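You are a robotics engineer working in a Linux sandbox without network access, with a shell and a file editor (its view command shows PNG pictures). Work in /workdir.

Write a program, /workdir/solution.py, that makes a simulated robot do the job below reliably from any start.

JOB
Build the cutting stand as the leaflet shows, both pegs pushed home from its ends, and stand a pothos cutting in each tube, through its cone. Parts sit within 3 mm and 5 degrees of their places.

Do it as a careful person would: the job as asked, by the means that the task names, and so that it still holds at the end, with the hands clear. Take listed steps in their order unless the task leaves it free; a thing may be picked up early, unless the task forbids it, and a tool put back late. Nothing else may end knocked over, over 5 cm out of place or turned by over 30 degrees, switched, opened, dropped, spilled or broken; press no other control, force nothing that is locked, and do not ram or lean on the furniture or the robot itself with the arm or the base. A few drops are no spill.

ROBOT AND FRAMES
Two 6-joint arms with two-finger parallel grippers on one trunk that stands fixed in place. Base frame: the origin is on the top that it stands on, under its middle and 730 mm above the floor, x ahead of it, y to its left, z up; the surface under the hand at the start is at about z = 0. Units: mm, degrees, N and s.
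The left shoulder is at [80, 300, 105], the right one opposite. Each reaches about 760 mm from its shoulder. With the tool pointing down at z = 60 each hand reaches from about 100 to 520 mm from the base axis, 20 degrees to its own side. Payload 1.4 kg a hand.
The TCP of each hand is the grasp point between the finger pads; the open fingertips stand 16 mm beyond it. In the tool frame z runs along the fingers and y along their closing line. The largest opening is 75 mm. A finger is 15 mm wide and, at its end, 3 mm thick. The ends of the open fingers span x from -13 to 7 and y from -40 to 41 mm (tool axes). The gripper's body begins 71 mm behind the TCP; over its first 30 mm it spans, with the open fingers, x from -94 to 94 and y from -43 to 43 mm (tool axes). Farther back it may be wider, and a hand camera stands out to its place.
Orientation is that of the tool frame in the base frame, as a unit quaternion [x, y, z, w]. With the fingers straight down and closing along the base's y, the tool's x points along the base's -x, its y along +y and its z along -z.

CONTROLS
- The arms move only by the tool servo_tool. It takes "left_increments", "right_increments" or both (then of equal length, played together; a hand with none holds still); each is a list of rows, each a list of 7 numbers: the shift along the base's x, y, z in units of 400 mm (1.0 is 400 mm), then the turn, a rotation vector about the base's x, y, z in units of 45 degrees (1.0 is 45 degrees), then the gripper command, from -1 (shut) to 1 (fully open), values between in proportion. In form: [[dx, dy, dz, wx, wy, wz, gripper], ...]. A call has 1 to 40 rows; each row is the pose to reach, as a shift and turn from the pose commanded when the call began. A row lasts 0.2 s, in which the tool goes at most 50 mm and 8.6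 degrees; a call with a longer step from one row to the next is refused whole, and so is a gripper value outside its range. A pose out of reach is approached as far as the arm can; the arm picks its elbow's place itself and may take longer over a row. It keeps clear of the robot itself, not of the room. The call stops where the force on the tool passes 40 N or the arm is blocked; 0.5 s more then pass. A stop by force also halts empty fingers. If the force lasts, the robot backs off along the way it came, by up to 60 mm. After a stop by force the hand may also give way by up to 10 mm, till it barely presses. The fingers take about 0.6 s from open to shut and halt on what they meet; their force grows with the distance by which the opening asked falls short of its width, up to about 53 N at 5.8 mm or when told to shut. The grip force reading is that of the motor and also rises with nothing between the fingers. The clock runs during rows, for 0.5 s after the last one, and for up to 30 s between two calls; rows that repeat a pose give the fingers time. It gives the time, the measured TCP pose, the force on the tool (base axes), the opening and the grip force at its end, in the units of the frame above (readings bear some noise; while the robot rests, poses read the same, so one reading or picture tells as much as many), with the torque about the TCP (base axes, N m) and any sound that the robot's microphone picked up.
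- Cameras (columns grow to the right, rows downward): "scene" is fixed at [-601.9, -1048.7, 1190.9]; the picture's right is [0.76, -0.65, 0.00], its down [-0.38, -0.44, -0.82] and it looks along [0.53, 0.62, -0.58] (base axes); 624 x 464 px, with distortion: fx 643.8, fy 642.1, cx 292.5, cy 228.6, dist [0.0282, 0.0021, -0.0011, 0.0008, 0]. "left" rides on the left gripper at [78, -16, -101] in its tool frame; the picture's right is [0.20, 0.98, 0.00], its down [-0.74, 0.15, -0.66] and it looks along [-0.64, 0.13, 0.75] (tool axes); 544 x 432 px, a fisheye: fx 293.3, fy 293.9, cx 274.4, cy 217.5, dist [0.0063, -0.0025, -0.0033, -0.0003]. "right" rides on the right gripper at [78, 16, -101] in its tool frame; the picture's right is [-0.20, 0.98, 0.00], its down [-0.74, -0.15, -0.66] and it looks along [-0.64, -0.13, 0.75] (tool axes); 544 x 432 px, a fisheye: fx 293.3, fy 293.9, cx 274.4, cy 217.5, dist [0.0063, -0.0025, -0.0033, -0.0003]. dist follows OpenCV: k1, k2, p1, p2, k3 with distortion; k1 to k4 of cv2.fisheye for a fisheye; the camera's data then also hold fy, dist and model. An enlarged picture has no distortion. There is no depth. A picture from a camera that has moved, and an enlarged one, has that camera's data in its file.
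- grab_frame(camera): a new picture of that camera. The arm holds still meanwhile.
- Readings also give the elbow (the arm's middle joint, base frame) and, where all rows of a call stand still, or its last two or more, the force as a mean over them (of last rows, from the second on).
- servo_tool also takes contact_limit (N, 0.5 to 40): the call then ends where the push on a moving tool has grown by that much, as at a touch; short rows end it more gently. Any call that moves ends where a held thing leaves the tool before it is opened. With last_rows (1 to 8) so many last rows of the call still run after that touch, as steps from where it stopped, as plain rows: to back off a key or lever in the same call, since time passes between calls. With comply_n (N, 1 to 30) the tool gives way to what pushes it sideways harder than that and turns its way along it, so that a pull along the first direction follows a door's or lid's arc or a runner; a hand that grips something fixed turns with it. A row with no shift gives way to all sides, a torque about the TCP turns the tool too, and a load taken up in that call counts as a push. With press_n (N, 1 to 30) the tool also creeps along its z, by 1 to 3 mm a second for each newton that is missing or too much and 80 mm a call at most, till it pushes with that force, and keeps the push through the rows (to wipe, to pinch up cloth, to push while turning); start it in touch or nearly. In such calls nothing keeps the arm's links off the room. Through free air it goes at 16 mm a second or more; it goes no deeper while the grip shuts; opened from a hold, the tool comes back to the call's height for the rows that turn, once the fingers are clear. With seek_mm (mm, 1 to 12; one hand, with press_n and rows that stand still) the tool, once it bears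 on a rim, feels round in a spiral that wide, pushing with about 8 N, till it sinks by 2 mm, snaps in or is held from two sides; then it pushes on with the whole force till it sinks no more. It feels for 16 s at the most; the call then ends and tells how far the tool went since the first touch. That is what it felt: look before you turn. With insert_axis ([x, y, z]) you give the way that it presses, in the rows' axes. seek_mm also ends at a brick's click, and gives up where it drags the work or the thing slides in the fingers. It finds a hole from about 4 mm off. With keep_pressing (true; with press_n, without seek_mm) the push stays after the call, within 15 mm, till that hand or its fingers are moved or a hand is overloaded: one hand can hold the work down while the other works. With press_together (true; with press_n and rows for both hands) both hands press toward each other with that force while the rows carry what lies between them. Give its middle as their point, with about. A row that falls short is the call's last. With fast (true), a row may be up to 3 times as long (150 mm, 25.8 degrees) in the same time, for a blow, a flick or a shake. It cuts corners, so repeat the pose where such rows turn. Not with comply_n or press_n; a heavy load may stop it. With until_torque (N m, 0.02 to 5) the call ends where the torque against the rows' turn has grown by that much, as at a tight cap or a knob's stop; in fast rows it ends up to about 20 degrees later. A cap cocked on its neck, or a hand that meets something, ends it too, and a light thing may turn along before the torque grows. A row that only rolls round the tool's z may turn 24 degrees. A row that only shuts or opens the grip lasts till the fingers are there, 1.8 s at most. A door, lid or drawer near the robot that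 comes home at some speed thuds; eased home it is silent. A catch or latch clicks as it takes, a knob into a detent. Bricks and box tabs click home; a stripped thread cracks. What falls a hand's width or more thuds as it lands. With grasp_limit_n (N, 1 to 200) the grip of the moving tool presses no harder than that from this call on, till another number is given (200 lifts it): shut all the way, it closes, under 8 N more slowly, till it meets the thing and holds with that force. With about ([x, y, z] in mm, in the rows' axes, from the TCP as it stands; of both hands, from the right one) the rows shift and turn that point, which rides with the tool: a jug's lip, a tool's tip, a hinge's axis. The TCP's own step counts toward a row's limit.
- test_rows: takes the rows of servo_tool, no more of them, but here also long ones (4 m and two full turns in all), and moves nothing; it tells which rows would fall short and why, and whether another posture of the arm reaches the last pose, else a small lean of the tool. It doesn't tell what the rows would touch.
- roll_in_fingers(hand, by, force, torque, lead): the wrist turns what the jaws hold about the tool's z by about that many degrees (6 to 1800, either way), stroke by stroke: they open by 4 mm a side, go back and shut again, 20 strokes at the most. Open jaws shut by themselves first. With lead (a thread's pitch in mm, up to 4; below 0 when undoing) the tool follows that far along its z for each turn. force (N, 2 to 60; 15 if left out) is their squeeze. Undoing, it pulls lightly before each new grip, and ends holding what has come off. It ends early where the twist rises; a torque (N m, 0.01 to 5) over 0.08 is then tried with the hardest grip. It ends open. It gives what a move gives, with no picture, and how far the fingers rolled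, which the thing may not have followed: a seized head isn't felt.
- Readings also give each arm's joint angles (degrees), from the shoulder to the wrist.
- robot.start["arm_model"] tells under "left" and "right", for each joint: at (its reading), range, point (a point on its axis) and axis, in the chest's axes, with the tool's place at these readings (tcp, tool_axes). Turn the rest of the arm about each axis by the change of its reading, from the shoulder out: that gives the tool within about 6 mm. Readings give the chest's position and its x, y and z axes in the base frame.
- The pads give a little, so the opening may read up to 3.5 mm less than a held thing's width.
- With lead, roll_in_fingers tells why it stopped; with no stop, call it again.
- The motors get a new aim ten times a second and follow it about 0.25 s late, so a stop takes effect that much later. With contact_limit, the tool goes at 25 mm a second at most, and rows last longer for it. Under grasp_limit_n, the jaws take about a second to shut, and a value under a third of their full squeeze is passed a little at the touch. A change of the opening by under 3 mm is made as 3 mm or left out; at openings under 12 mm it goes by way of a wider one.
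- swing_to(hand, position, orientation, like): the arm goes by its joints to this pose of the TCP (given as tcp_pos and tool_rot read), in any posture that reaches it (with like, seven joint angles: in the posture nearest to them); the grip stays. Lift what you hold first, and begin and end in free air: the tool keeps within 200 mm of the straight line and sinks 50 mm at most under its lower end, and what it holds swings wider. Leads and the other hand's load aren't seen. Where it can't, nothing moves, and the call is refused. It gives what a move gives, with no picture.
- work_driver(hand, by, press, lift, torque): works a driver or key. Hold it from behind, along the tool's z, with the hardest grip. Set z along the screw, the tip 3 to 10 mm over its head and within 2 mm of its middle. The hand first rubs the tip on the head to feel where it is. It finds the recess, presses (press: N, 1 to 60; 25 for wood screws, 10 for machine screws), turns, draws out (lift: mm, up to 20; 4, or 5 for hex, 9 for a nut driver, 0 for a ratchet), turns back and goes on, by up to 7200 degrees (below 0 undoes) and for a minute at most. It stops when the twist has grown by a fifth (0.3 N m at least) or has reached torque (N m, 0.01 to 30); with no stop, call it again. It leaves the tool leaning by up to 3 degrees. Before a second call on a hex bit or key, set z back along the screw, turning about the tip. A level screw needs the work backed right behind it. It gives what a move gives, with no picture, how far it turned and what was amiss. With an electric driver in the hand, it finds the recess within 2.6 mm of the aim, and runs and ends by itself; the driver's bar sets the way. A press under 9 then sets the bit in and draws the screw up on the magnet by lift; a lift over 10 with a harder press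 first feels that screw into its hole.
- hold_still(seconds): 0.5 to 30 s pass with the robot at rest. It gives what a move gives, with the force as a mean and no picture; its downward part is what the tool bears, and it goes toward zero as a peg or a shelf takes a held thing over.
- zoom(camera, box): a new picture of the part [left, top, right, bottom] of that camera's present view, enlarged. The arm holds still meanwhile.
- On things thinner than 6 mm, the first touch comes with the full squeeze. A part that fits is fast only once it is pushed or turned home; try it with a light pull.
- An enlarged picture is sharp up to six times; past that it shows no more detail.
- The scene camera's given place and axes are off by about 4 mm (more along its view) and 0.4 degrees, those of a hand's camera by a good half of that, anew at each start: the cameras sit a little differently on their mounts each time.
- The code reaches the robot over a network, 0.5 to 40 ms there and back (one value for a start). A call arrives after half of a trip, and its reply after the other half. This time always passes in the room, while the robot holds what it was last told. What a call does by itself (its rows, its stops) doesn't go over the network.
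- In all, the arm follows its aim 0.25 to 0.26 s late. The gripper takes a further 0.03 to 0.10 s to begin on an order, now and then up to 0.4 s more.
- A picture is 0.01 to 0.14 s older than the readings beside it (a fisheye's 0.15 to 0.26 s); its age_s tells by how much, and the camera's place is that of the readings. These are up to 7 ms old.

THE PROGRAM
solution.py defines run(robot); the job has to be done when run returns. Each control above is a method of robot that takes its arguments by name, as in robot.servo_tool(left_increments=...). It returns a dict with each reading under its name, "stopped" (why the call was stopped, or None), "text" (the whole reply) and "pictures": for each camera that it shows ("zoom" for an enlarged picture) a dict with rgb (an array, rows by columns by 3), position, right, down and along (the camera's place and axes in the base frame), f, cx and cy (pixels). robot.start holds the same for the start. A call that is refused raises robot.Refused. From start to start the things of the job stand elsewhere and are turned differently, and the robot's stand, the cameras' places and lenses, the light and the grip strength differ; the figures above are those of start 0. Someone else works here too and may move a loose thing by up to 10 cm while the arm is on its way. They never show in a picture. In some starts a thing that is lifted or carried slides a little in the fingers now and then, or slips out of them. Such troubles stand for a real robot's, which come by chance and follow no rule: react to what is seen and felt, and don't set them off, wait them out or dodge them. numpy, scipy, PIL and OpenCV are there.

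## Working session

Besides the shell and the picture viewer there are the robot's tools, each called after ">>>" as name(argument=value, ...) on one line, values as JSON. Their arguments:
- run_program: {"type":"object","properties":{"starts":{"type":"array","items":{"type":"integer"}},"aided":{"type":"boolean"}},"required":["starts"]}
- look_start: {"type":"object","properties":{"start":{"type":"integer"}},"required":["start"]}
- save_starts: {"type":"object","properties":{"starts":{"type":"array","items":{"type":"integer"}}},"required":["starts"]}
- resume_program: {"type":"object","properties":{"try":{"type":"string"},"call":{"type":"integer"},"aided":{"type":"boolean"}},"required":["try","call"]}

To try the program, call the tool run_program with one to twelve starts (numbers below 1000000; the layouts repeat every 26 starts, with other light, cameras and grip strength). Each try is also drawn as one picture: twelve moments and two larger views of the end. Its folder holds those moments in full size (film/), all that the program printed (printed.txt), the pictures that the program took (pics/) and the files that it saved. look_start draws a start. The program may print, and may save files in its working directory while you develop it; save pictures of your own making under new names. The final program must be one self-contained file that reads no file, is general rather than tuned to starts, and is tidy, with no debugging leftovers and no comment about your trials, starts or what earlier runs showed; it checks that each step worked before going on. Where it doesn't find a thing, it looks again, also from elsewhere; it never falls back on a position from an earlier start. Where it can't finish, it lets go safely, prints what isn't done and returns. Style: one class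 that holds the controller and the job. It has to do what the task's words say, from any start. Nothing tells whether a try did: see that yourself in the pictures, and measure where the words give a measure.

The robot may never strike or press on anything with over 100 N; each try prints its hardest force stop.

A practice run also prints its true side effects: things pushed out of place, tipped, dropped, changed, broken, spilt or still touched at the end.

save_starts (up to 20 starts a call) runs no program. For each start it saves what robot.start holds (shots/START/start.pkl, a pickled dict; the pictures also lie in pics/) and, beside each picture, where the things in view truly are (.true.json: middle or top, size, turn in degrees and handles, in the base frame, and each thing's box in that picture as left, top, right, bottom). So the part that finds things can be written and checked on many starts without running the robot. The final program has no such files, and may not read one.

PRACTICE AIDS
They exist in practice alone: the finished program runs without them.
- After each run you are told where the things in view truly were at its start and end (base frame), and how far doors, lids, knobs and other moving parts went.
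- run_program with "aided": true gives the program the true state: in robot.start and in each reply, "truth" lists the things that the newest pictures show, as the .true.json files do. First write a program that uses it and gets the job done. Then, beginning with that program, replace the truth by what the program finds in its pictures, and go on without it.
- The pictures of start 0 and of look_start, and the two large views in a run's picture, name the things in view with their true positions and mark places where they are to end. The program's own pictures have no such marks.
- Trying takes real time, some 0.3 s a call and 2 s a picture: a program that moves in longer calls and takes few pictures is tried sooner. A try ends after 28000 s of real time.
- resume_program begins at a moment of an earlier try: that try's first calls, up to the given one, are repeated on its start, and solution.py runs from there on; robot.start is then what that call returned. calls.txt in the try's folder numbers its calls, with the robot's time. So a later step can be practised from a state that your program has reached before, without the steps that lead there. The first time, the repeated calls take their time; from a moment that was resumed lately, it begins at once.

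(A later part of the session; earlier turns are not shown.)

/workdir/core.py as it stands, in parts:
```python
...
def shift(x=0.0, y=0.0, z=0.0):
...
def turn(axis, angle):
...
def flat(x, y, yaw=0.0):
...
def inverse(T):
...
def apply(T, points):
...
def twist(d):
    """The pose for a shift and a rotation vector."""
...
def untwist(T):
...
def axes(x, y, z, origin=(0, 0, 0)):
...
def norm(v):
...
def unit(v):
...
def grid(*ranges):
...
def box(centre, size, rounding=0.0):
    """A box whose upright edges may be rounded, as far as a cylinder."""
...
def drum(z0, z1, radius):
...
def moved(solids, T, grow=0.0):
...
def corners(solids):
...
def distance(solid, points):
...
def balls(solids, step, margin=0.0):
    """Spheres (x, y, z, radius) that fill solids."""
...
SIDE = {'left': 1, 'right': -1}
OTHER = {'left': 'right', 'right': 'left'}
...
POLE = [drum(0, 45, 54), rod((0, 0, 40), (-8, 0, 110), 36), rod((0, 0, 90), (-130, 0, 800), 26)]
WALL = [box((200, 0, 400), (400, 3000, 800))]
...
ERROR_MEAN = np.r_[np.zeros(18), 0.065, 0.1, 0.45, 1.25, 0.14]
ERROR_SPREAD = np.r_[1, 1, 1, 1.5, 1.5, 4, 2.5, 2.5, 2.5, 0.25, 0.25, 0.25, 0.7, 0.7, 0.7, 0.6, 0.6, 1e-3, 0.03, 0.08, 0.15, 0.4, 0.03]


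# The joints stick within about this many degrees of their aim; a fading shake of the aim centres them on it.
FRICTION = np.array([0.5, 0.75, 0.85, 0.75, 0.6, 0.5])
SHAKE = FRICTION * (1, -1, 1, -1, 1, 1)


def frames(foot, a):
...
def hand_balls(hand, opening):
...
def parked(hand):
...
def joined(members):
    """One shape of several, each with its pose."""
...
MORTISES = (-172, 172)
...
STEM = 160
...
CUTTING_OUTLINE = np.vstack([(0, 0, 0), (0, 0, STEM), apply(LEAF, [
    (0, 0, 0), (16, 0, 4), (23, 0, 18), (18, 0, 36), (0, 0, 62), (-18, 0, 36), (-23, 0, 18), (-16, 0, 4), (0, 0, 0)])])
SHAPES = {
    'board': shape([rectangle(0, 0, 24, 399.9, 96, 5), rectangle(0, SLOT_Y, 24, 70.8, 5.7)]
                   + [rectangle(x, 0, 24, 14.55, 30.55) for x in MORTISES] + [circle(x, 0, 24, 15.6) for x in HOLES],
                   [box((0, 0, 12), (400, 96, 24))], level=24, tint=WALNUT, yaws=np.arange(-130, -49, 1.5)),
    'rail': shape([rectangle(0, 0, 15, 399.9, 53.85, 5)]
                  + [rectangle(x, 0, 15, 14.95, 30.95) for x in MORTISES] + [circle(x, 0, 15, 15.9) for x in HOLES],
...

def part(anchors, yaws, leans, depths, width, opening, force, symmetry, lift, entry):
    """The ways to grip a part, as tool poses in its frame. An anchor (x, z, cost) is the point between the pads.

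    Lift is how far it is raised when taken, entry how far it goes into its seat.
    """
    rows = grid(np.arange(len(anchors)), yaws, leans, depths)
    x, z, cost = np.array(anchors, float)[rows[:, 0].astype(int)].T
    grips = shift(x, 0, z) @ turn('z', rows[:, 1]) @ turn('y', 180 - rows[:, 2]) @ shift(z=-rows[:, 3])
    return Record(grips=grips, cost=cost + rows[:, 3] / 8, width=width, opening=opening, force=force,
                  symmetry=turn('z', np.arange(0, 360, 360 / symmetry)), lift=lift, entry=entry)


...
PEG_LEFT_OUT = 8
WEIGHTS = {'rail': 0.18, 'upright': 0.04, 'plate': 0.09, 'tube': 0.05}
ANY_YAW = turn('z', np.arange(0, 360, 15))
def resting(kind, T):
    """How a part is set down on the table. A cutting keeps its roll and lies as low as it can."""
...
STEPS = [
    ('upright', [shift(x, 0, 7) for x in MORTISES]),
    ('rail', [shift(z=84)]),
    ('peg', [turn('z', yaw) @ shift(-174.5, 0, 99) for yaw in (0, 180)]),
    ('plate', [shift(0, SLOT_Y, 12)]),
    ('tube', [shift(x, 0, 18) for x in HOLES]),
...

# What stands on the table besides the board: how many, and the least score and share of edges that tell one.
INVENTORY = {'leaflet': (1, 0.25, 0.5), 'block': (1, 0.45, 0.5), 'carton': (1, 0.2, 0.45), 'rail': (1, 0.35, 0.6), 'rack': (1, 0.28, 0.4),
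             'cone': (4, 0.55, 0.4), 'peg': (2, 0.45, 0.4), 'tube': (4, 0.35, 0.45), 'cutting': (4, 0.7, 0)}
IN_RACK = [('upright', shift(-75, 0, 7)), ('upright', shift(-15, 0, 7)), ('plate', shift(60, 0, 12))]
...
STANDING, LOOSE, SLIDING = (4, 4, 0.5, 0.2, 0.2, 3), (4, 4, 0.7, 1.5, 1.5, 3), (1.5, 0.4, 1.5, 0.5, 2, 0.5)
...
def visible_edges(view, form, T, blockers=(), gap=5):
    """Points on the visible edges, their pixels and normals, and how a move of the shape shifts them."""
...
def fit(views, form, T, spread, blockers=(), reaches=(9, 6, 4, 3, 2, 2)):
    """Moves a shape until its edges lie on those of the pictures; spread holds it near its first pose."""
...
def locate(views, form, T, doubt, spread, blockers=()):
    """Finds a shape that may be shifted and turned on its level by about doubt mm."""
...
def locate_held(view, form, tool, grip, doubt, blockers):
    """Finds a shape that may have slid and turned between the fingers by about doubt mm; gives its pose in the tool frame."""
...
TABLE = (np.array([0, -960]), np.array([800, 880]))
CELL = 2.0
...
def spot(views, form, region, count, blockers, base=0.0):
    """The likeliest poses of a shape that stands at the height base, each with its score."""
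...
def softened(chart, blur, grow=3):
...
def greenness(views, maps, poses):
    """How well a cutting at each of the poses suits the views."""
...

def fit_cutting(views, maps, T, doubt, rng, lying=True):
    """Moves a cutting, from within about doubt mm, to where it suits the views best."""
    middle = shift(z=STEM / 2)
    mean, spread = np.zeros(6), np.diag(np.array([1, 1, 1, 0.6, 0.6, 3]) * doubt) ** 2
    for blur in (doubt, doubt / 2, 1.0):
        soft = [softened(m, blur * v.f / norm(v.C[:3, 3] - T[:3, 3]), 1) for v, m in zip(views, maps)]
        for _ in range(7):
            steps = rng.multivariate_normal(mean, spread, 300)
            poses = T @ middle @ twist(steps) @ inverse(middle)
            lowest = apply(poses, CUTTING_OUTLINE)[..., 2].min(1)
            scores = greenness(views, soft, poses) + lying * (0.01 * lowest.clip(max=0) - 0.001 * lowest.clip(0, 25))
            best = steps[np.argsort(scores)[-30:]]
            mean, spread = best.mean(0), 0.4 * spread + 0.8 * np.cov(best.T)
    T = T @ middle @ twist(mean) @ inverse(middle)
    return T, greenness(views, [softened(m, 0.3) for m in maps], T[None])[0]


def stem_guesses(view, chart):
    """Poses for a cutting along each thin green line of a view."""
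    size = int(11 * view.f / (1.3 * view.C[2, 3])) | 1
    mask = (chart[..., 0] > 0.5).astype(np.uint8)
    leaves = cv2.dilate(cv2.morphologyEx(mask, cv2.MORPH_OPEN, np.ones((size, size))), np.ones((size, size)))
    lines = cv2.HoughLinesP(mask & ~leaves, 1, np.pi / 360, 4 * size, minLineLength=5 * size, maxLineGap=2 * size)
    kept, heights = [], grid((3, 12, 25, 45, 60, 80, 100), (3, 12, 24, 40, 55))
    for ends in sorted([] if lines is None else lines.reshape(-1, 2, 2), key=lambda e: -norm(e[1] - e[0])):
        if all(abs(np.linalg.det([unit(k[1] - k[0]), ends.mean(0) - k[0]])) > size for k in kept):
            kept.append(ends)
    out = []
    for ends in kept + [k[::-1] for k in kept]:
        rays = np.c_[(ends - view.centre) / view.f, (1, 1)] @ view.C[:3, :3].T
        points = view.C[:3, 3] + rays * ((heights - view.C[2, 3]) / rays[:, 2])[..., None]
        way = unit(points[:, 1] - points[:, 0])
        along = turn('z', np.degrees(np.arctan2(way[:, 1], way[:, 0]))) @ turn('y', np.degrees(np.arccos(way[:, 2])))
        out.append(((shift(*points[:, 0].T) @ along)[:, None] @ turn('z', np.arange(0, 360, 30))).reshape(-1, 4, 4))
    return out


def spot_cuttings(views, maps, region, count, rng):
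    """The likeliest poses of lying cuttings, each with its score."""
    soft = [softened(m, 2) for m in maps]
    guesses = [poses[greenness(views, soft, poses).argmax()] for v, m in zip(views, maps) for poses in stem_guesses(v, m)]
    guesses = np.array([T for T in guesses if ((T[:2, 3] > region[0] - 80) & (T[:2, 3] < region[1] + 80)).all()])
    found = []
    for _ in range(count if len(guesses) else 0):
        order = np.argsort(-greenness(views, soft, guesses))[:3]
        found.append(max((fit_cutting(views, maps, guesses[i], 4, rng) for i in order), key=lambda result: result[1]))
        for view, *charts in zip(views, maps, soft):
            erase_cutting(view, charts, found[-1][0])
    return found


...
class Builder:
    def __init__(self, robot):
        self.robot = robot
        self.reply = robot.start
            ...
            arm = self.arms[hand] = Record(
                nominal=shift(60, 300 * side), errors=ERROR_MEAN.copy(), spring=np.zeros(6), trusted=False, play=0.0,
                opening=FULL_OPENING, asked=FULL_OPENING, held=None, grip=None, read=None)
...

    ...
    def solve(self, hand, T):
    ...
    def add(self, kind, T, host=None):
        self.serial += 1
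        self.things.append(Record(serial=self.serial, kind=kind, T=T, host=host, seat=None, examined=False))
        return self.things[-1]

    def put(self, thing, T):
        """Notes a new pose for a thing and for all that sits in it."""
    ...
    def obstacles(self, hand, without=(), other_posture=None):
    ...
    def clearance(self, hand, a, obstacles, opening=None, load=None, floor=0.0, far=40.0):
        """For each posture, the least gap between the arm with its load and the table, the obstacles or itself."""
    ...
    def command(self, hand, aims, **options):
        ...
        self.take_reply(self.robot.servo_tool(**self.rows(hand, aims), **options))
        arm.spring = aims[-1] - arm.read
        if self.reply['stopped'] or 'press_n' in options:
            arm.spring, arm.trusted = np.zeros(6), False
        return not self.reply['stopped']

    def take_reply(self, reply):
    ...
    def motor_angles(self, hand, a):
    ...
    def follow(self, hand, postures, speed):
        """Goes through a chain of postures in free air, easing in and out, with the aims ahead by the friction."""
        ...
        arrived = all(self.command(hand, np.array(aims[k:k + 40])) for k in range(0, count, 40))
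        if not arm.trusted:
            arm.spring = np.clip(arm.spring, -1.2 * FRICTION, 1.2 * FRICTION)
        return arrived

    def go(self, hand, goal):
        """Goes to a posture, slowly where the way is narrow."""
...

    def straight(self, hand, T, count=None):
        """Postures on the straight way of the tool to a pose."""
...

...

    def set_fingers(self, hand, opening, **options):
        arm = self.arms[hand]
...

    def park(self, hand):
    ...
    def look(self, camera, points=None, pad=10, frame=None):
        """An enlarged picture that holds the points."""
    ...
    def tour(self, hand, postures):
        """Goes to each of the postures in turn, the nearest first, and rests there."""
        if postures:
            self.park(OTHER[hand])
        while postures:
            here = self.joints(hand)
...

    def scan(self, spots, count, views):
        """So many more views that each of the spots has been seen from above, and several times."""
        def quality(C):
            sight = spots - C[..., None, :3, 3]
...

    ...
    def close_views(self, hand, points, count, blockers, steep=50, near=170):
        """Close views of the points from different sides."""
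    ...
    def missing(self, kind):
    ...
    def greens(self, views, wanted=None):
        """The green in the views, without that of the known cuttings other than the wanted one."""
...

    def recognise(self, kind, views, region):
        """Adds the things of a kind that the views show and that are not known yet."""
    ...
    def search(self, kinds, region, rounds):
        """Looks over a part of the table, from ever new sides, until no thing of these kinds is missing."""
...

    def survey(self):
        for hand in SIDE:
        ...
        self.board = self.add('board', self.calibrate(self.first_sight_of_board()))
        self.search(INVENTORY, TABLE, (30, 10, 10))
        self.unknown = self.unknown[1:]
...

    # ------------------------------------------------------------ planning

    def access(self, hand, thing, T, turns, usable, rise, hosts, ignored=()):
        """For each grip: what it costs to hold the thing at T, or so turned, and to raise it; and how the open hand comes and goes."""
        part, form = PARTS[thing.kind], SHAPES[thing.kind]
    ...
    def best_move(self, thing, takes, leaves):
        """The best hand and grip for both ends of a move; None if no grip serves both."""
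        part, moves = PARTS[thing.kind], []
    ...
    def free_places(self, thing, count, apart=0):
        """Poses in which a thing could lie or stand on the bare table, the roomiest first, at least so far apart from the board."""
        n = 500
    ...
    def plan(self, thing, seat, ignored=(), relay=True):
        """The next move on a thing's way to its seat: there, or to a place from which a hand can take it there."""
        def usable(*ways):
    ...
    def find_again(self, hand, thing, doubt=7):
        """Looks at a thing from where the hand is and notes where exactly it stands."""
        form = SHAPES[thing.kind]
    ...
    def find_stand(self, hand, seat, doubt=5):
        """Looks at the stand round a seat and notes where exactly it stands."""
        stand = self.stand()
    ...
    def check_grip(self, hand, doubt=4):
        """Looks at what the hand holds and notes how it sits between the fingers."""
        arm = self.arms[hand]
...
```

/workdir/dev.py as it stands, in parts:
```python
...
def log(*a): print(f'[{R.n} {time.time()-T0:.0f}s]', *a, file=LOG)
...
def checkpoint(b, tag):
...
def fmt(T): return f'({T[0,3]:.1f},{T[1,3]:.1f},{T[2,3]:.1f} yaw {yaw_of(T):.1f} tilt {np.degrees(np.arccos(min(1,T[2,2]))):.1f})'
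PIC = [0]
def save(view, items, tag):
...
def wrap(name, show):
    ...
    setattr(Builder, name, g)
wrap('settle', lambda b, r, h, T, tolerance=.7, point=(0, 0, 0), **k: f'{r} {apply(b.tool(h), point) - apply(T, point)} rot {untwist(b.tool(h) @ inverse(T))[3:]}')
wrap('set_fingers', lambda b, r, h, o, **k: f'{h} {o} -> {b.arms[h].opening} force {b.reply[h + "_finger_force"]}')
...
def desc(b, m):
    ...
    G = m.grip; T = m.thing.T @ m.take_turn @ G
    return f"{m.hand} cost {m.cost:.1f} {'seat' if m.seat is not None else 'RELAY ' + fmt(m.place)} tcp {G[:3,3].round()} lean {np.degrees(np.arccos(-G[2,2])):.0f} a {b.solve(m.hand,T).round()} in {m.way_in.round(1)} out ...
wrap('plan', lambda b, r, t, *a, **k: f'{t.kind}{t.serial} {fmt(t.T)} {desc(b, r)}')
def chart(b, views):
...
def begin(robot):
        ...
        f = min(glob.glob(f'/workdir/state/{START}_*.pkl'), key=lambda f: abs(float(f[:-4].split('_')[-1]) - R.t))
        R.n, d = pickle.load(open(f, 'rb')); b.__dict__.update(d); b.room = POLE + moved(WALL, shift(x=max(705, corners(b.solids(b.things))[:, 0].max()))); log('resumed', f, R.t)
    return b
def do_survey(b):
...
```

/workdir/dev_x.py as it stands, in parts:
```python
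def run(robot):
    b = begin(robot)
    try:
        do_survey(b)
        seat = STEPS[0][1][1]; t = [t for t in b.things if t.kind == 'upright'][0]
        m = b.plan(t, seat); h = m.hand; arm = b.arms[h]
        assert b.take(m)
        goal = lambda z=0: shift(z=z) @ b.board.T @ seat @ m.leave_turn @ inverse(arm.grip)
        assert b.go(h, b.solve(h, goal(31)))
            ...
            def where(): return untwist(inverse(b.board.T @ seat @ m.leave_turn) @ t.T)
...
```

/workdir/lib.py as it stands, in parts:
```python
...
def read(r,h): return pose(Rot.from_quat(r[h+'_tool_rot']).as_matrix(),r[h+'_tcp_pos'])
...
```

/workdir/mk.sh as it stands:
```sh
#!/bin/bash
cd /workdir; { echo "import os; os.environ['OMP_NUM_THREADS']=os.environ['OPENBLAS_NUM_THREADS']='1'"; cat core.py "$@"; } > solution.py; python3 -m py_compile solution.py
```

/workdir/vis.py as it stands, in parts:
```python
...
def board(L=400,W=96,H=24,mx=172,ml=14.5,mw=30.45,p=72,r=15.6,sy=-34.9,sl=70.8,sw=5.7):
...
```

```bash
cd /workdir && cp core.py tmp/core_v1.py && python3 - <<'EOF'
import re
s = open('core.py').read()
def rep(a, b, n=1):
    global s
    assert s.count(a) == n, (s.count(a), a)
    s = s.replace(a, b)

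rep('''SHAKE = FRICTION * (1, -1, 1, -1, 1, 1)
''', '''SHAKE = FRICTION * (1, -1, 1, -1, 1, 1)
FADING, STEADY = np.r_[np.linspace(3, 0.8, 16), 0], np.r_[np.full(13, 2.5), 2, 1.5, 1, 0]
''')
rep('''ERROR_SPREAD = np.r_[1, 1, 1, 1.5, 1.5, 4, 2.5, 2.5, 2.5, 0.25, 0.25, 0.25, 0.7, 0.7, 0.7, 0.6, 0.6, 1e-3, 0.03, 0.08, 0.15, 0.4, 0.03]

''', '''ERROR_SPREAD = np.r_[1, 1, 1, 1.5, 1.5, 4, 2.5, 2.5, 2.5, 0.25, 0.25, 0.25, 0.7, 0.7, 0.7, 0.6, 0.6, 1e-3, 0.03, 0.08, 0.15, 0.4, 0.03]
''')

# ---- parts
a = s.index('def part(anchors'); b = s.index('WEIGHTS = {')
s = s[:a] + '''def part(anchors, yaws, leans, depths, width, opening, symmetry=1, lift=25, force=200, closed=0, roll=0):
    """The ways to grip a part, as tool poses in its frame. An anchor (x, z, cost) is the point between the pads.

    Lift is how far the part is raised when taken, closed the opening that is asked for to hold it.
    """
    rows = grid(np.arange(len(anchors)), yaws, leans, depths)
    x, z, cost = np.array(anchors, float)[rows[:, 0].astype(int)].T
    grips = shift(x, 0, z) @ turn('y', roll) @ turn('z', rows[:, 1]) @ turn('y', 180 - rows[:, 2]) @ shift(z=-rows[:, 3])
    return Record(grips=grips, cost=cost + rows[:, 3] / 8, width=width, opening=opening, force=force, closed=closed,
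                  symmetry=turn('z', np.arange(0, 360, 360 / symmetry)), lift=lift)


PARTS = {
    'upright': part([(0, 66, 0), (0, 84, 0.4), (0, 100, 1)], (90,), np.arange(-80, 81, 10), (0,), 14, 36, 2, lift=35),
    'rail': part([(0, 8, 0), (-35, 8, 1), (35, 8, 1), (-70, 8, 3), (70, 8, 3)], (0,), np.arange(-60, 61, 6), (6, 9, 12), 54, 75, 2),
    'peg': part([(-14, 9, 0)], (0, 180), np.arange(-70, 71, 7), (7, 9.5, 12), 16, 32),
    'plate': part([(0, 25, 0)], (90,), np.arange(30, 81, 5), (4, 7, 10), 70, 75, lift=28),
    'tube': part([(0, 98, 0)], (0,), np.arange(-70, 81, 10), (1, 5), 30, 52, 24, force=25),
    'cone': part([(0, 26, 0)], (0,), np.arange(-70, 81, 10), (0, 6), 44, 64, 24, force=25),
    'cutting': part([(0, 142, 0), (0, 128, 0.6), (0, 112, 2), (0, 85, 3), (0, 55, 4)], np.arange(0, 360, 15),
                    np.r_[-120:-59:15, 45:136:15], (4, 8, 11), 5.4, 22, lift=30, closed=4.5),
}
# Grips that serve only to get a part out of a tight spot.
SPARE_GRIPS = {
    'peg': [part([(-14, 9, 0)], (0, 180), np.arange(-70, 71, 7), (9.5, 12), 16, 24),
            part([(6, 6, 0), (14, 6, 0.5)], (0, 180), np.arange(-70, 71, 7), (10, 12.5), 10, 20),
            part([(0, 6, 0)], (90, 270), np.arange(-70, 71, 7), (10, 12.5), 46, 58)],
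    'tube': [part([(0, 98, 0), (0, 70, 0)], (0,), np.arange(-90, 91, 10), (1, 9), 30, 42, 24, force=25)],
    'cone': [part([(0, 26, 0)], (0,), np.arange(-80, 81, 10), (3, 10), 44, 54, 24, force=25)],
    'cutting': [part([(0, z, abs(z - 130) / 30) for z in range(20, 160, 15)], np.arange(0, 360, 15), (-120, -90, -60, 60, 90, 120),
                     (8, 12), 5.4, 15, lift=30, closed=4.5)],
}
# One finger behind a peg's head and the other behind its tenon squeeze the peg home.
SQUEEZE = part([(-9, 9.5, 0), (-9, 11, 0.5), (-9, 12.5, 1)], (90, 270), np.arange(-42, 43, 6), (16,), 32, 58, roll=-6)

# How far each part goes into its seat, and how far short of it the hand aims at last.
ENTRY = {'upright': (17, -4), 'rail': (36, -6), 'peg': (27, 6), 'plate': (12, -4), 'tube': (81, -3), 'cone': (14, -3), 'cutting': (122, 2)}
HOVER = 48
''' + s[b:]

# ---- cuttings
a = s.index('def fit_cutting('); b = s.index('def stem_guesses')
s = s[:a] + '''def fit_cutting(views, maps, T, pivot, spread, rng, lying=False):
    """Shifts a cutting and turns it about a pivot, by about the spread, to where it suits the views best."""
    doubt = max(spread[:3])
    mean, scatter, cutting = np.zeros(6), np.diag(np.array(spread, float)) ** 2, inverse(pivot) @ T
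    for blur in (doubt, doubt / 2, 1.0):
        soft = [softened(m, blur * v.f / norm(v.C[:3, 3] - T[:3, 3]), 1) for v, m in zip(views, maps)]
        for _ in range(7):
            steps = rng.multivariate_normal(mean, scatter, 300)
            poses = pivot @ twist(steps) @ cutting
            lowest = apply(poses, CUTTING_OUTLINE)[..., 2].min(1)
            scores = greenness(views, soft, poses) - 0.002 * norm(steps / spread) ** 2 * (not lying)
            best = steps[np.argsort(scores + lying * (0.01 * lowest.clip(max=0) - 0.001 * lowest.clip(0, 25)))[-30:]]
            mean, scatter = best.mean(0), 0.4 * scatter + 0.8 * np.cov(best.T)
    T = pivot @ twist(mean) @ cutting
    return T, greenness(views, [softened(m, 0.3) for m in maps], T[None])[0]


def fit_lying_cutting(views, maps, T, doubt, rng):
    return fit_cutting(views, maps, T, T @ shift(z=STEM / 2), doubt * np.array([1, 1, 1, 0.6, 0.6, 3]), rng, True)


''' + s[b:]
rep('fit_cutting(views, maps, guesses[i], 4, rng)', 'fit_lying_cutting(views, maps, guesses[i], 4, rng)')

# ---- moving
rep('spring=np.zeros(6), trusted=False, play=0.0', 'spring=np.zeros(6), play=0.0')
rep('host=host, seat=None, examined=False))', 'host=host, seat=None, views=None, mishaps=0))')
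rep('''        arm.spring = aims[-1] - arm.read
        if self.reply['stopped'] or 'press_n' in options:
            arm.spring, arm.trusted = np.zeros(6), False
        return not self.reply['stopped']
''', '''        arm.spring = np.zeros(6) if self.reply['stopped'] else aims[-1] - arm.read
        return not self.reply['stopped']
''')
rep('''        if not arm.trusted:
            arm.spring = np.clip(arm.spring, -1.2 * FRICTION, 1.2 * FRICTION)
''', '''        arm.spring = np.clip(arm.spring, -1.5 * FRICTION, 1.5 * FRICTION)
''')
a = s.index('    def straight(self'); b = s.index('    def set_fingers')
s = s[:a] + '''    def reach(self, hand, poses):
        a = self.solve(hand, poses)
        if np.isnan(a).any():
            raise RuntimeError(f'the {hand} arm cannot reach that far')
        return a

    def glide(self, hand, T, speed=35):
        """Takes the tool to a pose on the straight way."""
        here = self.tool(hand)
        step = untwist(inverse(here) @ T)
        shares = np.linspace(0, 1, int(max(norm(step[:3]) / 4, norm(step[3:]) / 2)) + 2)[1:, None]
        return self.follow(hand, self.reach(hand, here @ twist(shares * step)), speed)

    def wiggle(self, hand, poses, strengths=STEADY):
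        """Goes through tool poses, one a row, with a shake that overcomes the friction of the joints and of a tight fit."""
        shake = (strengths * (-1) ** np.arange(len(strengths)))[:, None] * SHAKE
        arrived = self.command(hand, self.motor_angles(hand, self.reach(hand, poses)) + shake)
        self.arms[hand].play = 0.0
        return arrived

    def settle(self, hand, T, tolerance=0.7, points=((0, 0, 0),), tries=4):
        """Shakes the joints free of their friction until these points of the tool are where the pose puts them."""
        for _ in range(tries):
            self.wiggle(hand, T, FADING)
            miss = norm(apply(self.tool(hand), points) - apply(T, points)).max()
            self.arms[hand].spring *= np.interp(miss, (0.5, 2), (0.6, 0))
            if miss < tolerance:
                return True
        return False

''' + s[b:]
rep('''        if postures:
            self.park(OTHER[hand])
''', '''        if postures:
            self.park(OTHER[hand])
''')

# ---- planning and the rest
a = s.index('    # ------------------------------------------------------------ planning')
s = s[:a] + open('/dev/stdin').read() if False else s[:a]
open('tmp/head.py', 'w').write(s)
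EOF
cat > tmp/tail.py <<'EOF'
    # ------------------------------------------------------------ planning

    def access(self, hand, thing, part, T, turns, usable, rise, hosts, ignored=()):
        """For each grip: what it costs to hold the thing at T, or so turned, and to raise it; and how the open hand comes and goes."""
        grip, turned = grid(np.flatnonzero(usable), np.arange(len(turns))).T
        poses = T @ turns[turned] @ part.grips[grip]
        others = self.obstacles(hand, [thing, *hosts, *ignored], parked(OTHER[hand]))
        fingers = hand_balls(hand, part.opening)

        def cost_at(poses):
            _, first, back = np.unique(poses.reshape(-1, 16).round(1) + 0, axis=0, return_index=True, return_inverse=True)
            a = self.solve(hand, poses[first])
            slack, cost = self.slack(hand, a), np.full(len(a), np.inf)
            i = np.flatnonzero((slack > 2.5) & (apply(poses[first], fingers[:, :3])[..., 2].min(1) > 1))
            i = i[self.clearance(hand, a[i], self.solids(hosts), part.opening, far=3) > 1]
            gap = self.clearance(hand, a[i], others, part.opening, floor=-20, far=20)
            cost[i] = np.where(gap > 3, 12 / np.maximum(gap, 1) + 8 / slack[i] + 0.01 * abs(a[i, 4]), np.inf)
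            return cost[back.ravel()]

        def clear_of_thing(local):
            points = apply(local, fingers[:, :3]).reshape(-1, 3)
            gaps = np.min([distance(s, points) for s in SHAPES[thing.kind].solids], 0)
            return (gaps.reshape(len(local), -1) - fingers[:, 3]).min(1) > 1

        cost = np.zeros(len(poses))
        for height in np.linspace(0, rise, int(rise / 45) + 2):
            i = np.flatnonzero(np.isfinite(cost))
            cost[i] = np.maximum(cost[i], cost_at(shift(z=height) @ poses[i])) if len(i) else 0
        ways = unit(np.array([0, 0.5, 1])[:, None, None] * (0, 0, 1) - np.array([1, 0.5, 0])[:, None, None] * poses[:, :3, 2])
        extra = np.tile(np.where(np.isfinite(cost), 0, np.inf), (3, 1))
        for way, trouble in zip(ways, extra):
            for back in (0, HOVER / 3, HOVER * 2 / 3, HOVER):
                i = np.flatnonzero(np.isfinite(trouble))
                if len(i):
                    away = shift(*(back * way[i]).T) @ poses[i]
                    trouble[i] += np.where(clear_of_thing(inverse(T @ turns[turned[i]]) @ away), cost_at(away) / 6 if back else 0, np.inf)
        cost += extra.min(0) + thing.mishaps * self.rng.uniform(0, 1, len(cost))
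        out = Record(cost=np.full(len(usable), np.inf), turn=np.zeros((len(usable), 4, 4)), way=np.zeros((len(usable), 3)))
        order = np.argsort(-cost)
        out.cost[grip[order]], out.turn[grip[order]] = cost[order], turns[turned[order]]
        out.way[grip[order]] = ways[extra.argmin(0)[order], order]
        return out

    def usable(self, part, *ways):
        """For each hand, the grips that serve any of these ways; without ways, all."""
        return {hand: np.any([np.isfinite(w[hand].cost) for w in ways] or [np.ones(len(part.grips))], 0) for hand in SIDE}

    def ways_to_take(self, thing, part, T, usable, ignored=()):
        hosts = [] if T is not thing.T or not thing.host else self.stand() if thing.host is self.board else [thing.host]
        return {hand: self.access(hand, thing, part, T, part.symmetry, usable[hand], part.lift, hosts, ignored) for hand in SIDE}

    def ways_to_seat(self, thing, part, seat, usable, ignored=()):
        turns = ANY_YAW if thing.kind == 'cutting' else part.symmetry
        entry, end = ENTRY[thing.kind]
        T = self.before_seat(thing.kind, seat, max(end, 0))
        return {hand: self.access(hand, thing, part, T, turns, usable[hand], entry + 14, self.stand(), ignored) for hand in SIDE}

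    def before_seat(self, kind, seat, gap):
        """A part's pose on its way into a seat: pegs go in lengthwise, all else from above."""
        return self.board.T @ seat @ (shift(x=-gap) if kind == 'peg' else shift(z=gap))

    def best_move(self, thing, part, takes, leaves, seat=None, place=None):
        """The best hand and grip for both ends of a move; None if no grip serves both."""
        moves = []
        for hand in SIDE:
            take, leave = takes[hand], leaves[hand]
            cost = part.cost + take.cost + leave.cost
            i = cost.argmin()
            moves.append(Record(cost=cost[i], hand=hand, thing=thing, part=part, grip=part.grips[i], take_turn=take.turn[i],
                                way_in=take.way[i], leave_turn=leave.turn[i], way_out=leave.way[i], seat=seat, place=place))
        move = min(moves, key=lambda m: m.cost)
        return move if np.isfinite(move.cost) else None

    def free_places(self, thing, count, apart=0):
        """Poses in which a thing could lie or stand on the bare table, the roomiest first, at least so far apart from the board."""
        n = 1500
        poses = flat(*self.rng.uniform((150, -660, 0), (580, 660, 360), (n, 3)).T) @ resting(thing.kind, thing.T)
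        body = balls(SHAPES[thing.kind].solids, 14)
        points = apply(poses, body[:, :3]).reshape(-1, 3)
        feet = [s for arm in self.arms.values() for s in moved([drum(0, 100, 75)], arm.foot)]
        solids = self.room + feet + self.solids([t for t in self.things if t is not thing])
        solids += moved(SHAPES['board'].solids, self.board.T, apart)
        room = (np.min([distance(s, points) for s in solids], 0).reshape(n, -1) - body[:, 3]).min(1)
        far = norm(poses[:, :2, 3] - (330, 0 if not apart else thing.T[1, 3]))
        order = np.argsort(far / 8 - np.minimum(room, 60) + self.rng.uniform(0, 25, n))
        return poses[order[room[order] > 15][:count]]

    def plan(self, thing, seat, ignored=(), relay=True):
        """The next move on a thing's way to its seat: there, or to a place from which a hand can take it there."""
        part = PARTS[thing.kind]
        takes = self.ways_to_take(thing, part, thing.T, self.usable(part), ignored)
        move = self.best_move(thing, part, takes, self.ways_to_seat(thing, part, seat, self.usable(part, takes), ignored), seat=seat)
        if move or not relay or not any(map(np.any, self.usable(part, takes).values())):
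            return move
        leaves, moves = self.ways_to_seat(thing, part, seat, self.usable(part), ignored), []
        for T in self.free_places(thing, 40) if any(map(np.any, self.usable(part, leaves).values())) else ():
            halts = self.ways_to_take(thing, part, T, self.usable(part, takes, leaves), ignored)
            first, second = self.best_move(thing, part, takes, halts, place=T), self.best_move(thing, part, halts, leaves)
            if first and second:
                first.cost += second.cost
                moves.append(first)
            if len(moves) == 3:
                break
        return min(moves, key=lambda m: m.cost, default=None)

    def plan_aside(self, thing):
        """A move that takes a thing to a roomy place away from the board."""
        for part in [PARTS[thing.kind]] + SPARE_GRIPS.get(thing.kind, []):
            takes, moves = self.ways_to_take(thing, part, thing.T, self.usable(part)), []
            for T in self.free_places(thing, 40, 50) if any(map(np.any, self.usable(part, takes).values())) else ():
                moves += filter(None, [self.best_move(thing, part, takes, self.ways_to_take(thing, part, T, self.usable(part, takes)), place=T)])
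                if len(moves) == 4:
                    break
            if moves:
                return min(moves, key=lambda m: m.cost)
        return None

    def loose(self, *kinds):
        return [t for t in self.things if t.kind in kinds and t.seat is None]

    def gap(self, thing, solids):
        body = balls(self.solids([thing]), 5)
        return min((distance(s, body[:, :3]) - body[:, 3]).min() for s in solids)

    def lying_on(self, thing):
        """The loose cuttings that a thing would carry along if it were lifted."""
        swept = [s for z in range(10, 130, 6) for s in moved(self.solids([thing]), shift(z=z))]
        return [t for t in self.loose('cutting') if t is not thing and self.gap(t, swept) < 2]

    def options(self, kind, seats):
        """Moves that bring a step forward, the most direct first; None for each that cannot be made."""
        things = sorted(self.loose(kind), key=lambda t: t.T[1, 3])
        seats = sorted(seats, key=lambda seat: (self.board.T @ seat)[1, 3])
        pairs = [(things[i], seats[j]) for i, j in sorted(np.ndindex(len(things), len(seats)),
                                                          key=lambda p: (things[p[0]].mishaps, abs(p[0] - p[1])))]
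        for cutting in self.lying_on(self.board):
            yield self.measured(cutting) and self.plan_aside(cutting)
        for relay in (False, True):
            for thing, seat in pairs:
                yield not self.lying_on(thing) and self.measured(thing) and self.plan(thing, seat, relay=relay)
        for thing, seat in pairs:
            for cutting in self.lying_on(thing):
                yield self.measured(cutting) and (self.plan(cutting, seat) if kind == 'cutting' else self.plan_aside(cutting))
        for thing, seat in pairs:
            near = self.solids([thing]) + moved(SHAPES[kind].solids, self.board.T @ seat)
            others = [t for t in self.loose('peg', 'tube', 'cone', 'cutting') if t is not thing and self.gap(t, near) < 110]
            others.sort(key=lambda t: self.gap(t, near))
            for ignored in [[t] for t in others] + [others] * (len(others) > 1):
                if self.plan(thing, seat, ignored):
                    yield from (self.measured(t) and self.plan_aside(t) for t in ignored)
        for thing in things:
            yield self.measured(thing) and self.plan_aside(thing)

    # ------------------------------------------------------------ checking by eye

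    def measured(self, thing):
        """Measures a lying cutting from close by and from several sides, unless that has been done."""
        if thing.kind == 'cutting' and not thing.views:
            points = apply(thing.T, CUTTING_OUTLINE)
            hand = 'left' if points[:, 1].mean() > 0 else 'right'
            views = self.close_views(hand, points, 4, self.blockers(thing))
            T, score = fit_lying_cutting(views, self.greens(views, thing), thing.T, 5, self.rng)
            if score > 0.65:
                thing.T, thing.views = T, views
            else:
                self.find_lost(thing)
        return thing.kind != 'cutting' or bool(thing.views)

    def find_again(self, hand, thing, doubt=7):
        """Looks at a thing from where the hand is and notes where exactly it stands."""
        view = self.look(hand, corners(self.solids([thing])), 18)
        if thing.kind == 'cutting':
            views = thing.views + [view, view]
            T, _ = fit_lying_cutting(views, self.greens(views, thing), thing.T, 1.5, self.rng)
            seen = greenness([view], self.greens([view], thing), T[None])[0] > 0.45
        else:
            found = locate([view], SHAPES[thing.kind], thing.T, doubt, LOOSE if thing.host else STANDING, self.blockers(thing))
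            T, seen = found.T, found.share > 0.45 and found.count > 25
        if seen:
            self.put(thing, T)
        return seen

    def find_lost(self, thing):
        """Searches for a thing that is not where it was: first round that place, then all over the table."""
        thing = thing.host or thing
        group = [t for t in self.things if t is thing or t.host is thing]
        body = corners(self.solids(group))
        for reach, rounds in ((130, (5, 6)), (2000, (25, 15))):
            region = np.maximum(body[:, :2].min(0) - reach, TABLE[0]) // CELL * CELL, np.minimum(body[:, :2].max(0) + reach, TABLE[1])
            height = body[:, 2].max() if reach < 200 else 110
            self.unknown.append(box((*np.mean(region, 0), height / 2), (*(region[1] - region[0]), height)))
            self.things = [t for t in self.things if t not in group]
            views, poses = [], []
            for count in rounds:
                views += self.scan(region, count, views)
                poses = poses or self.sightings(thing.kind, views, region, 1)
                if poses:
                    break
            self.things += group
            self.unknown.pop()
            if poses:
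                self.put(thing, poses[0])
                thing.views = None
                return
        raise RuntimeError(f'the {thing.kind} cannot be found')

    def stand(self):
        return [self.board] + [t for t in self.things if t.seat is not None and t.kind != 'cutting']

    def find_stand(self, hand, seat, doubt=5):
        """Looks at the stand round a seat and notes where exactly it stands."""
        stand = [t for t in self.stand() if t.kind != 'tube']
        form = joined([(SHAPES[t.kind], inverse(self.board.T) @ t.T) for t in stand])
        points = grid(np.clip(seat[0, 3] + np.array([-110, 110]), -200, 200), (-48, 48), (24, corners(form.solids)[:, 2].max()))
        view = self.look(hand, apply(self.board.T, points))
        found = locate([view], form, self.board.T, doubt, STANDING, self.blockers(*stand))
        if found.share > 0.5 and found.count > 60:
            self.put(self.board, found.T)
            return True
        return False

    def check_grip(self, hand, doubt=4):
        """Looks at what the hand holds and notes how it sits between the fingers."""
        arm, tool = self.arms[hand], self.tool(hand)
        thing = arm.held
        view = self.look(hand, corners(self.solids([thing])), 12)
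        if thing.kind == 'cutting':
            pivot = axes(np.cross(tool[:3, 1], thing.T[:3, 2]), tool[:3, 1], thing.T[:3, 2], tool[:3, 3])
            T, score = fit_cutting([view], self.greens([view], thing), thing.T, pivot, np.array([2, 0.5, 4, 1, 5, 12]), self.rng)
            grip, seen = inverse(tool) @ T, score > 0.45
        else:
            found = locate_held(view, SHAPES[thing.kind], tool, arm.grip, doubt, self.blockers(thing))
            grip, seen = found.T, found.share > 0.45 and found.count > 25
        if seen:
            arm.grip, thing.T = grip, tool @ grip
        return seen

    # ------------------------------------------------------------ handling

    def holds(self, move):
        return -4.5 < self.arms[move.hand].opening - move.part.width < 2.5

    def approach(self, move):
        """Brings the open hand round a thing; False if the thing is not there."""
        hand, thing = move.hand, move.thing

        def grasp(back=0):
            return shift(*(back * move.way_in)) @ thing.T @ move.take_turn @ move.grip

        self.park(OTHER[hand])
        self.set_fingers(hand, move.part.opening)
        if not self.go(hand, self.reach(hand, grasp(HOVER))):
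            return False
        self.settle(hand, grasp(HOVER), tries=1)
        if not self.find_again(hand, thing):
            self.find_lost(thing)
            return False
        self.glide(hand, grasp(22))
        self.settle(hand, grasp(22), 1.2, tries=3)
        self.glide(hand, grasp(), 25)
        self.settle(hand, grasp(), 1.0, tries=2)
        return True

    def take(self, move):
        hand, thing, part = move.hand, move.thing, move.part
        arm = self.arms[hand]
        if not self.approach(move):
            return False
        self.set_fingers(hand, part.closed, grasp_limit_n=part.force)
        if self.holds(move):
            off = untwist(inverse(self.tool(hand)) @ thing.T @ move.take_turn @ move.grip) * (1, 0, 1, 0, 1, 0)
            arm.held, arm.grip, thing.host, thing.views = thing, twist(off) @ inverse(move.grip), None, None
            self.glide(hand, shift(z=part.lift) @ self.tool(hand))
            if self.holds(move) and (self.check_grip(hand) or thing.kind != 'cutting'):
                return True
        self.let_go(hand, part.opening, move.way_in)
        self.find_lost(thing)
        return False

    def let_go(self, hand, opening, way):
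        self.arms[hand].held = None
        self.set_fingers(hand, opening)
        self.glide(hand, shift(*(HOVER * way)) @ self.tool(hand))

    def set_down(self, move):
        hand, arm = move.hand, self.arms[move.hand]

        def tool_at(height):
            return shift(z=height) @ move.place @ move.leave_turn @ inverse(arm.grip)

        if not self.go(hand, self.reach(hand, tool_at(move.part.lift))):
            return False
        self.check_grip(hand)
        self.glide(hand, tool_at(8))
        self.settle(hand, tool_at(8), 1.5, tries=2)
        self.wiggle(hand, tool_at(np.linspace(8, 0 if move.thing.kind == 'cutting' else -3, len(FADING))), np.minimum(FADING, 1.8))
        move.thing.T = move.place @ move.leave_turn
        self.let_go(hand, move.part.opening, move.way_out)
        return True

    def feet(self, kind):
        """The points of a part that have to find their seat."""
        return np.array({'rail': [(x, 0, 0) for x in MORTISES], 'peg': [(22, 0, 4)]}.get(kind, [(0, 0, 0)]), float)

    def left_to_go(self, move):
        """How far the held part is short of its seat."""
        kind = move.thing.kind
        off = apply(inverse(self.board.T @ move.seat @ move.leave_turn) @ move.thing.T, self.feet(kind)) - self.feet(kind)
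        return (-off[:, 0] if kind == 'peg' else off[:, 2]).max()

    def insert(self, move):
        """Works the held part into its seat, with a wider stir each time that it comes down on the rim."""
        hand, kind = move.hand, move.thing.kind
        arm, (entry, end), rows = self.arms[hand], ENTRY[kind], np.linspace(0, 1, len(STEADY))
        above = shift(z=12 * (kind == 'peg'))

        def tool_at(gap, stir=0.0):
            a, b = stir * np.sin(np.pi * rows) ** 2 * (np.cos(6 * np.pi * rows), np.sin(6 * np.pi * rows)) if stir else (0, 0)
            aside = shift(0, a, b) if kind == 'peg' else flat(a, b, 0.4 * np.roll(b, 2) * (kind == 'rail'))
            return self.before_seat(kind, move.seat, gap) @ aside @ move.leave_turn @ inverse(arm.grip)

        def advance(start, goal, stir):
            self.wiggle(hand, tool_at(start + (goal - start) * rows, stir))
            if kind == 'rail':
                self.check_grip(hand)
            return self.left_to_go(move) < max(goal + 4, 2.5)

        hover = entry + (5 if kind == 'peg' else 14)
        if not self.go(hand, self.reach(hand, above @ tool_at(hover))):
            return False
        for stir in (0.7, 1.2, 1.2, 2, 2, 3, 1.2, 3):
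            self.settle(hand, above @ tool_at(hover), tries=1)
            if not self.holds(move) or not self.check_grip(hand, 6) or not self.find_stand(hand, move.seat):
                return False
            self.glide(hand, above @ tool_at(entry + 5))
            self.settle(hand, tool_at(entry + 3), 0.6, apply(arm.grip, self.feet(kind)))
            gaps = np.r_[entry + 3, np.linspace(entry - 7, end, int(np.ceil((entry - 7 - end) / 16)) + 1)]
            if all(advance(start, goal, stir * (start > entry)) or advance(goal + 3, goal, stir + 1) for start, goal in zip(gaps, gaps[1:])):
                self.wiggle(hand, tool_at(max(end, self.left_to_go(move) - 0.5)), np.minimum(FADING, 2))
                return True
            self.wiggle(hand, tool_at(np.linspace(self.left_to_go(move), entry + 5, len(rows))))
            self.glide(hand, above @ tool_at(hover))
        return False

    def mount(self, move):
        hand, thing = move.hand, move.thing
        if not self.insert(move):
            raise RuntimeError(f'the {thing.kind} does not go into its seat')
        thing.T = self.before_seat(thing.kind, move.seat, max(ENTRY[thing.kind][1], 0)) @ move.leave_turn
        self.let_go(hand, move.part.opening, move.way_out)
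        self.settle(hand, self.tool(hand), tries=1)
        self.find_stand(hand, move.seat)
        thing.host = self.board
        if thing.kind != 'cutting':
            self.find_again(hand, thing, 4)
        thing.seat, thing.T = move.seat, self.before_seat(thing.kind, move.seat, max(ENTRY[thing.kind][1], 0)) @ move.leave_turn
        if thing.kind == 'peg':
            self.squeeze_home(thing)
        return True

    def squeeze_home(self, peg):
        home = self.board.T @ peg.seat
        ways = {hand: self.access(hand, peg, SQUEEZE, home, SQUEEZE.symmetry, self.usable(SQUEEZE)[hand], 10, self.stand()) for hand in SIDE}
        move = self.best_move(peg, SQUEEZE, ways, ways)
        if not move:
            raise RuntimeError('no hand can squeeze the peg home')
        hand = move.hand

        def grasp(back=0):
            return shift(*(back * move.way_in)) @ self.board.T @ peg.seat @ move.grip

        self.park(OTHER[hand])
        self.set_fingers(hand, SQUEEZE.opening)
        self.go(hand, self.reach(hand, grasp(HOVER)))
        self.settle(hand, grasp(HOVER), tries=1)
        self.find_stand(hand, peg.seat)
        self.glide(hand, grasp(8))
        self.settle(hand, grasp(8), 1.0)
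        self.wiggle(hand, grasp(np.linspace(8, 0, len(FADING))[:, None]).reshape(-1, 4, 4), FADING)
        self.set_fingers(hand, 0, grasp_limit_n=200)
        self.let_go(hand, SQUEEZE.opening, move.way_in)
        peg.T = self.board.T @ peg.seat
        self.settle(hand, self.tool(hand), tries=1)
        self.find_stand(hand, peg.seat)
        self.find_again(hand, peg)
        peg.T = self.board.T @ peg.seat

    # ------------------------------------------------------------ the job

    def free_seats(self, kind, seats):
        return [seat for seat in seats if not any(t.kind == kind and np.array_equal(t.seat, seat) for t in self.things)]

    def step(self, kind, seats):
        for _ in range(6 * len(seats) + 10):
            if not self.free_seats(kind, seats):
                return
            move = next(filter(None, self.options(kind, self.free_seats(kind, seats))), None)
            if not move:
                raise RuntimeError(f'no {kind} can be brought to its seat')
            if not (self.take(move) and (self.set_down(move) if move.seat is None else self.mount(move))):
                move.thing.mishaps += 1
        raise RuntimeError(f'the {kind} would not go into its seat')

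    def build(self):
        for kind, seats in STEPS:
            self.step(kind, seats)
        for hand in SIDE:
            self.park(hand)
EOF
cat tmp/head.py tmp/tail.py > core.py && python3 - <<'EOF'
s = open('/workdir/core.py').read()
def rep(a, b, n=1):
    global s
    assert s.count(a) == n, (s.count(a), a)
    s = s.replace(a, b)
rep('''    def scan(self, spots, count, views):
        """So many more views that each of the spots has been seen from above, and several times."""
''', '''    def scan(self, region, count, views):
        """So many more views that each spot of a region has been seen from above, and several times."""
        spots = grid(np.arange(max(region[0][0], 60), min(region[1][0], 730), 45),
                     np.arange(max(region[0][1], -820), min(region[1][1], 830), 45), (0, 100))

''')
a = s.index('    def recognise(self'); b = s.index('    def survey(self)')
s = s[:a] + '''    def sightings(self, kind, views, region, count):
        """The poses of things of a kind that the views show and that are not known yet."""
        (_, least_score, least_share), form, poses = INVENTORY[kind], SHAPES[kind], []
        if kind == 'cutting':
            return [T for T, score in spot_cuttings(views, self.greens(views), region, count, self.rng) if score > least_score]
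        for T, score in spot(views, form, region, count + 4, self.blockers()):
            middle, known = apply(T, form.solids[0].T[None, :3, 3]), [s for P in poses for s in moved(form.solids, P)]
            if len(poses) < count and score > least_score and all(distance(s, middle) > 5 for s in self.solids(self.things) + known):
                blockers = self.blockers()
                best = sorted(views, key=lambda v: -len(visible_edges(v, form, T, blockers)[0]))[:6]
                found = locate(best, form, T, 12 if kind in ('leaflet', 'carton') else 5, STANDING, blockers)
                if found.share > least_share:
                    poses.append(found.T)
        return poses

    def take_stock(self):
        """Looks over the table, from ever new sides, until nothing is missing."""
        views = []
        for count in (30, 10, 10):
            views += self.scan(TABLE, count, views)
            for kind in filter(self.missing, INVENTORY):
                for T in self.sightings(kind, views, TABLE, self.missing(kind)):
                    thing = self.add(kind, T)
                    for content, offset in IN_RACK if kind == 'rack' else ():
                        self.add(content, T @ offset, thing)
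            if not self.missing('leaflet') and not self.missing('carton'):
                self.unknown = self.unknown[:1]
            if not any(map(self.missing, INVENTORY)):
                break

''' + s[b:]
rep("self.search(INVENTORY, TABLE, (30, 10, 10))", "self.take_stock()")
rep("INVENTORY = {'leaflet': (1, 0.25, 0.5), 'block': (1, 0.45, 0.5), 'carton': (1, 0.2, 0.45), 'rail': (1, 0.35, 0.6), 'rack': (1, 0.28, 0.4),\n             'cone'", "INVENTORY = {'board': (1, 0.3, 0.55), 'leaflet': (1, 0.25, 0.5), 'block': (1, 0.45, 0.5), 'carton': (1, 0.2, 0.45), 'rail': (1, 0.35, 0.6),\n             'rack': (1, 0.28, 0.4), 'cone'")
rep("# What stands on the table besides the board:", "# What stands on the table:")
rep("return shift(*(back * move.way_in)) @ self.board.T @ peg.seat @ move.grip", "return shift(*np.multiply.outer(move.way_in, back)) @ self.board.T @ peg.seat @ move.grip")
rep("grasp(np.linspace(8, 0, len(FADING))[:, None]).reshape(-1, 4, 4)", "grasp(np.linspace(8, 0, len(FADING)))")
open('/workdir/core.py','w').write(s)
EOF
python3 -m py_compile core.py; cat tmp/ds.py | head -30
```

```text
import sys,pickle,cv2,numpy as np,glob
sys.path.insert(0,'/workdir')
from core import *
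np.set_printoptions(precision=2,suppress=True,linewidth=170)
def load(n,run=None):
    f=sorted(glob.glob(f'/workdir/runs/{run or "*"}_start{n}/data.pkl'))[-1]
    d=pickle.load(open(f,'rb'));V=[]
    for t,v in d['views']:
        rgb=cv2.imdecode(v['rgb'],1)
        w=make_view(dict(rgb=rgb,f=v['f'],cx=v['centre'][0],cy=v['centre'][1]),v['C'],v['blockers']);w.tag=t;w.rgb=rgb;V.append(w)
    d['views']=V
    t=[t for t in d['truth'] if 'board' in t['name']][0]
    d['fix']=d['board']@inverse(flat(*t['centre'][:2],t['yaw']))
    for t in d['truth']: t['T']=d['fix']@flat(*t['centre'][:2],t['yaw'])
    return d
def sheet(ims,cols=6,size=320,name='/workdir/tmp/o.png'):
    ims=[cv2.resize(i,(size,size),interpolation=cv2.INTER_AREA) for i in ims]
    while len(ims)%cols: ims.append(ims[0]*0)
    cv2.imwrite(name,np.vstack([np.hstack(ims[i:i+cols]) for i in range(0,len(ims),cols)])[...,::-1])
def upright(v):
    "picture turned so that up is up"
    u=v.C[2,:2];k=int(np.round(np.arctan2(u[0],-u[1])/np.pi*2))%4
    return np.ascontiguousarray(np.rot90(v.rgb,k))
def draw(v,form,T,blockers=(),col=(255,0,0),im=None,gap=5):
    im=v.rgb.copy() if im is None else im
    for p in visible_edges(v,form,T,blockers,gap)[1]: cv2.circle(im,(int(p[0]*16+.5),int(p[1]*16+.5)),10,col,-1,cv2.LINE_AA,4)
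    return im
def rect(v,T,ur,vr,s=6,g=10):
    "plane z=0 of T; u right, v up"
    u=np.arange(ur[0],ur[1],1/s);w=np.arange(vr[1],vr[0],-1/s)
```

```bash
cd /workdir && python3 - <<'EOF'
s = open('dev.py').read()
s = s.replace("""wrap('settle', lambda b, r, h, T, tolerance=.7, point=(0, 0, 0), **k: f'{r} {apply(b.tool(h), point) - apply(T, point)} rot {untwist(b.tool(h) @ inverse(T))[3:]}')""",
"""wrap('settle', lambda b, r, h, T, tolerance=.7, points=((0, 0, 0),), **k: f'{r} {(apply(b.tool(h), points) - apply(T, points)).ravel()} rot {untwist(b.tool(h) @ inverse(T))[3:]}')
wrap('left_to_go', lambda b, r, m: f'{r:.1f} {untwist(inverse(b.board.T @ m.seat @ m.leave_turn) @ m.thing.T)} F {b.reply[m.hand + "_contact_force"]} w {b.arms[m.hand].opening}')
for name in ('take', 'set_down', 'mount'): wrap(name, lambda b, r, m: f'=== {m.thing.kind}{m.thing.serial} {r}')
wrap('find_lost', lambda b, r, t, *a: f'=== {t.kind}{t.serial} {fmt(t.T)}')
_take = Builder.take
def take(self, m): checkpoint(self, f'take {m.thing.kind}{m.thing.serial} ' + desc(self, m)); return _take(self, m)
Builder.take = take
_fc = fit_cutting
def fit_cutting(views, maps, T, pivot, spread, rng, lying=False):
    r = _fc(views, maps, T, pivot, spread, rng, lying)
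    if len(views) < 8:
        for v in views[-1:] if len(views) != 4 else views: save(v, [(SHAPES['cutting'], r[0], [])], f'cutting {r[1]:.2f}')
        log('fit_cutting', len(views), f'pic {PIC[0]} score {r[1]:.2f}', untwist(inverse(pivot) @ r[0] @ inverse(T) @ pivot), fmt(r[0]))
    return r""")
s = s.replace("wrap('plan', lambda b, r, t, *a, **k: f'{t.kind}{t.serial} {fmt(t.T)} {desc(b, r)}')", "for name in ('plan', 'plan_aside'): wrap(name, lambda b, r, t, *a, **k: None if r else f'{t.kind}{t.serial} {fmt(t.T)} NONE')")
s = s.replace("return f\"{m.hand} cost", "return f\"{fmt(m.thing.T)} {m.hand} cost")
s = s.replace("b.room = POLE + moved(WALL, shift(x=max(705, corners(b.solids(b.things))[:, 0].max()))); ", "")
open('dev.py', 'w').write(s)
open('dev_b.py', 'w').write('''def run(robot):
    b = begin(robot)
    try:
        do_survey(b)
        b.build()
        log('DONE')
    except Exception: log(traceback.format_exc()); print('crash', traceback.format_exc().splitlines()[-1])
''')
EOF
rm state/*; ./mk.sh dev.py dev_b.py
```

```text
(no output)
```

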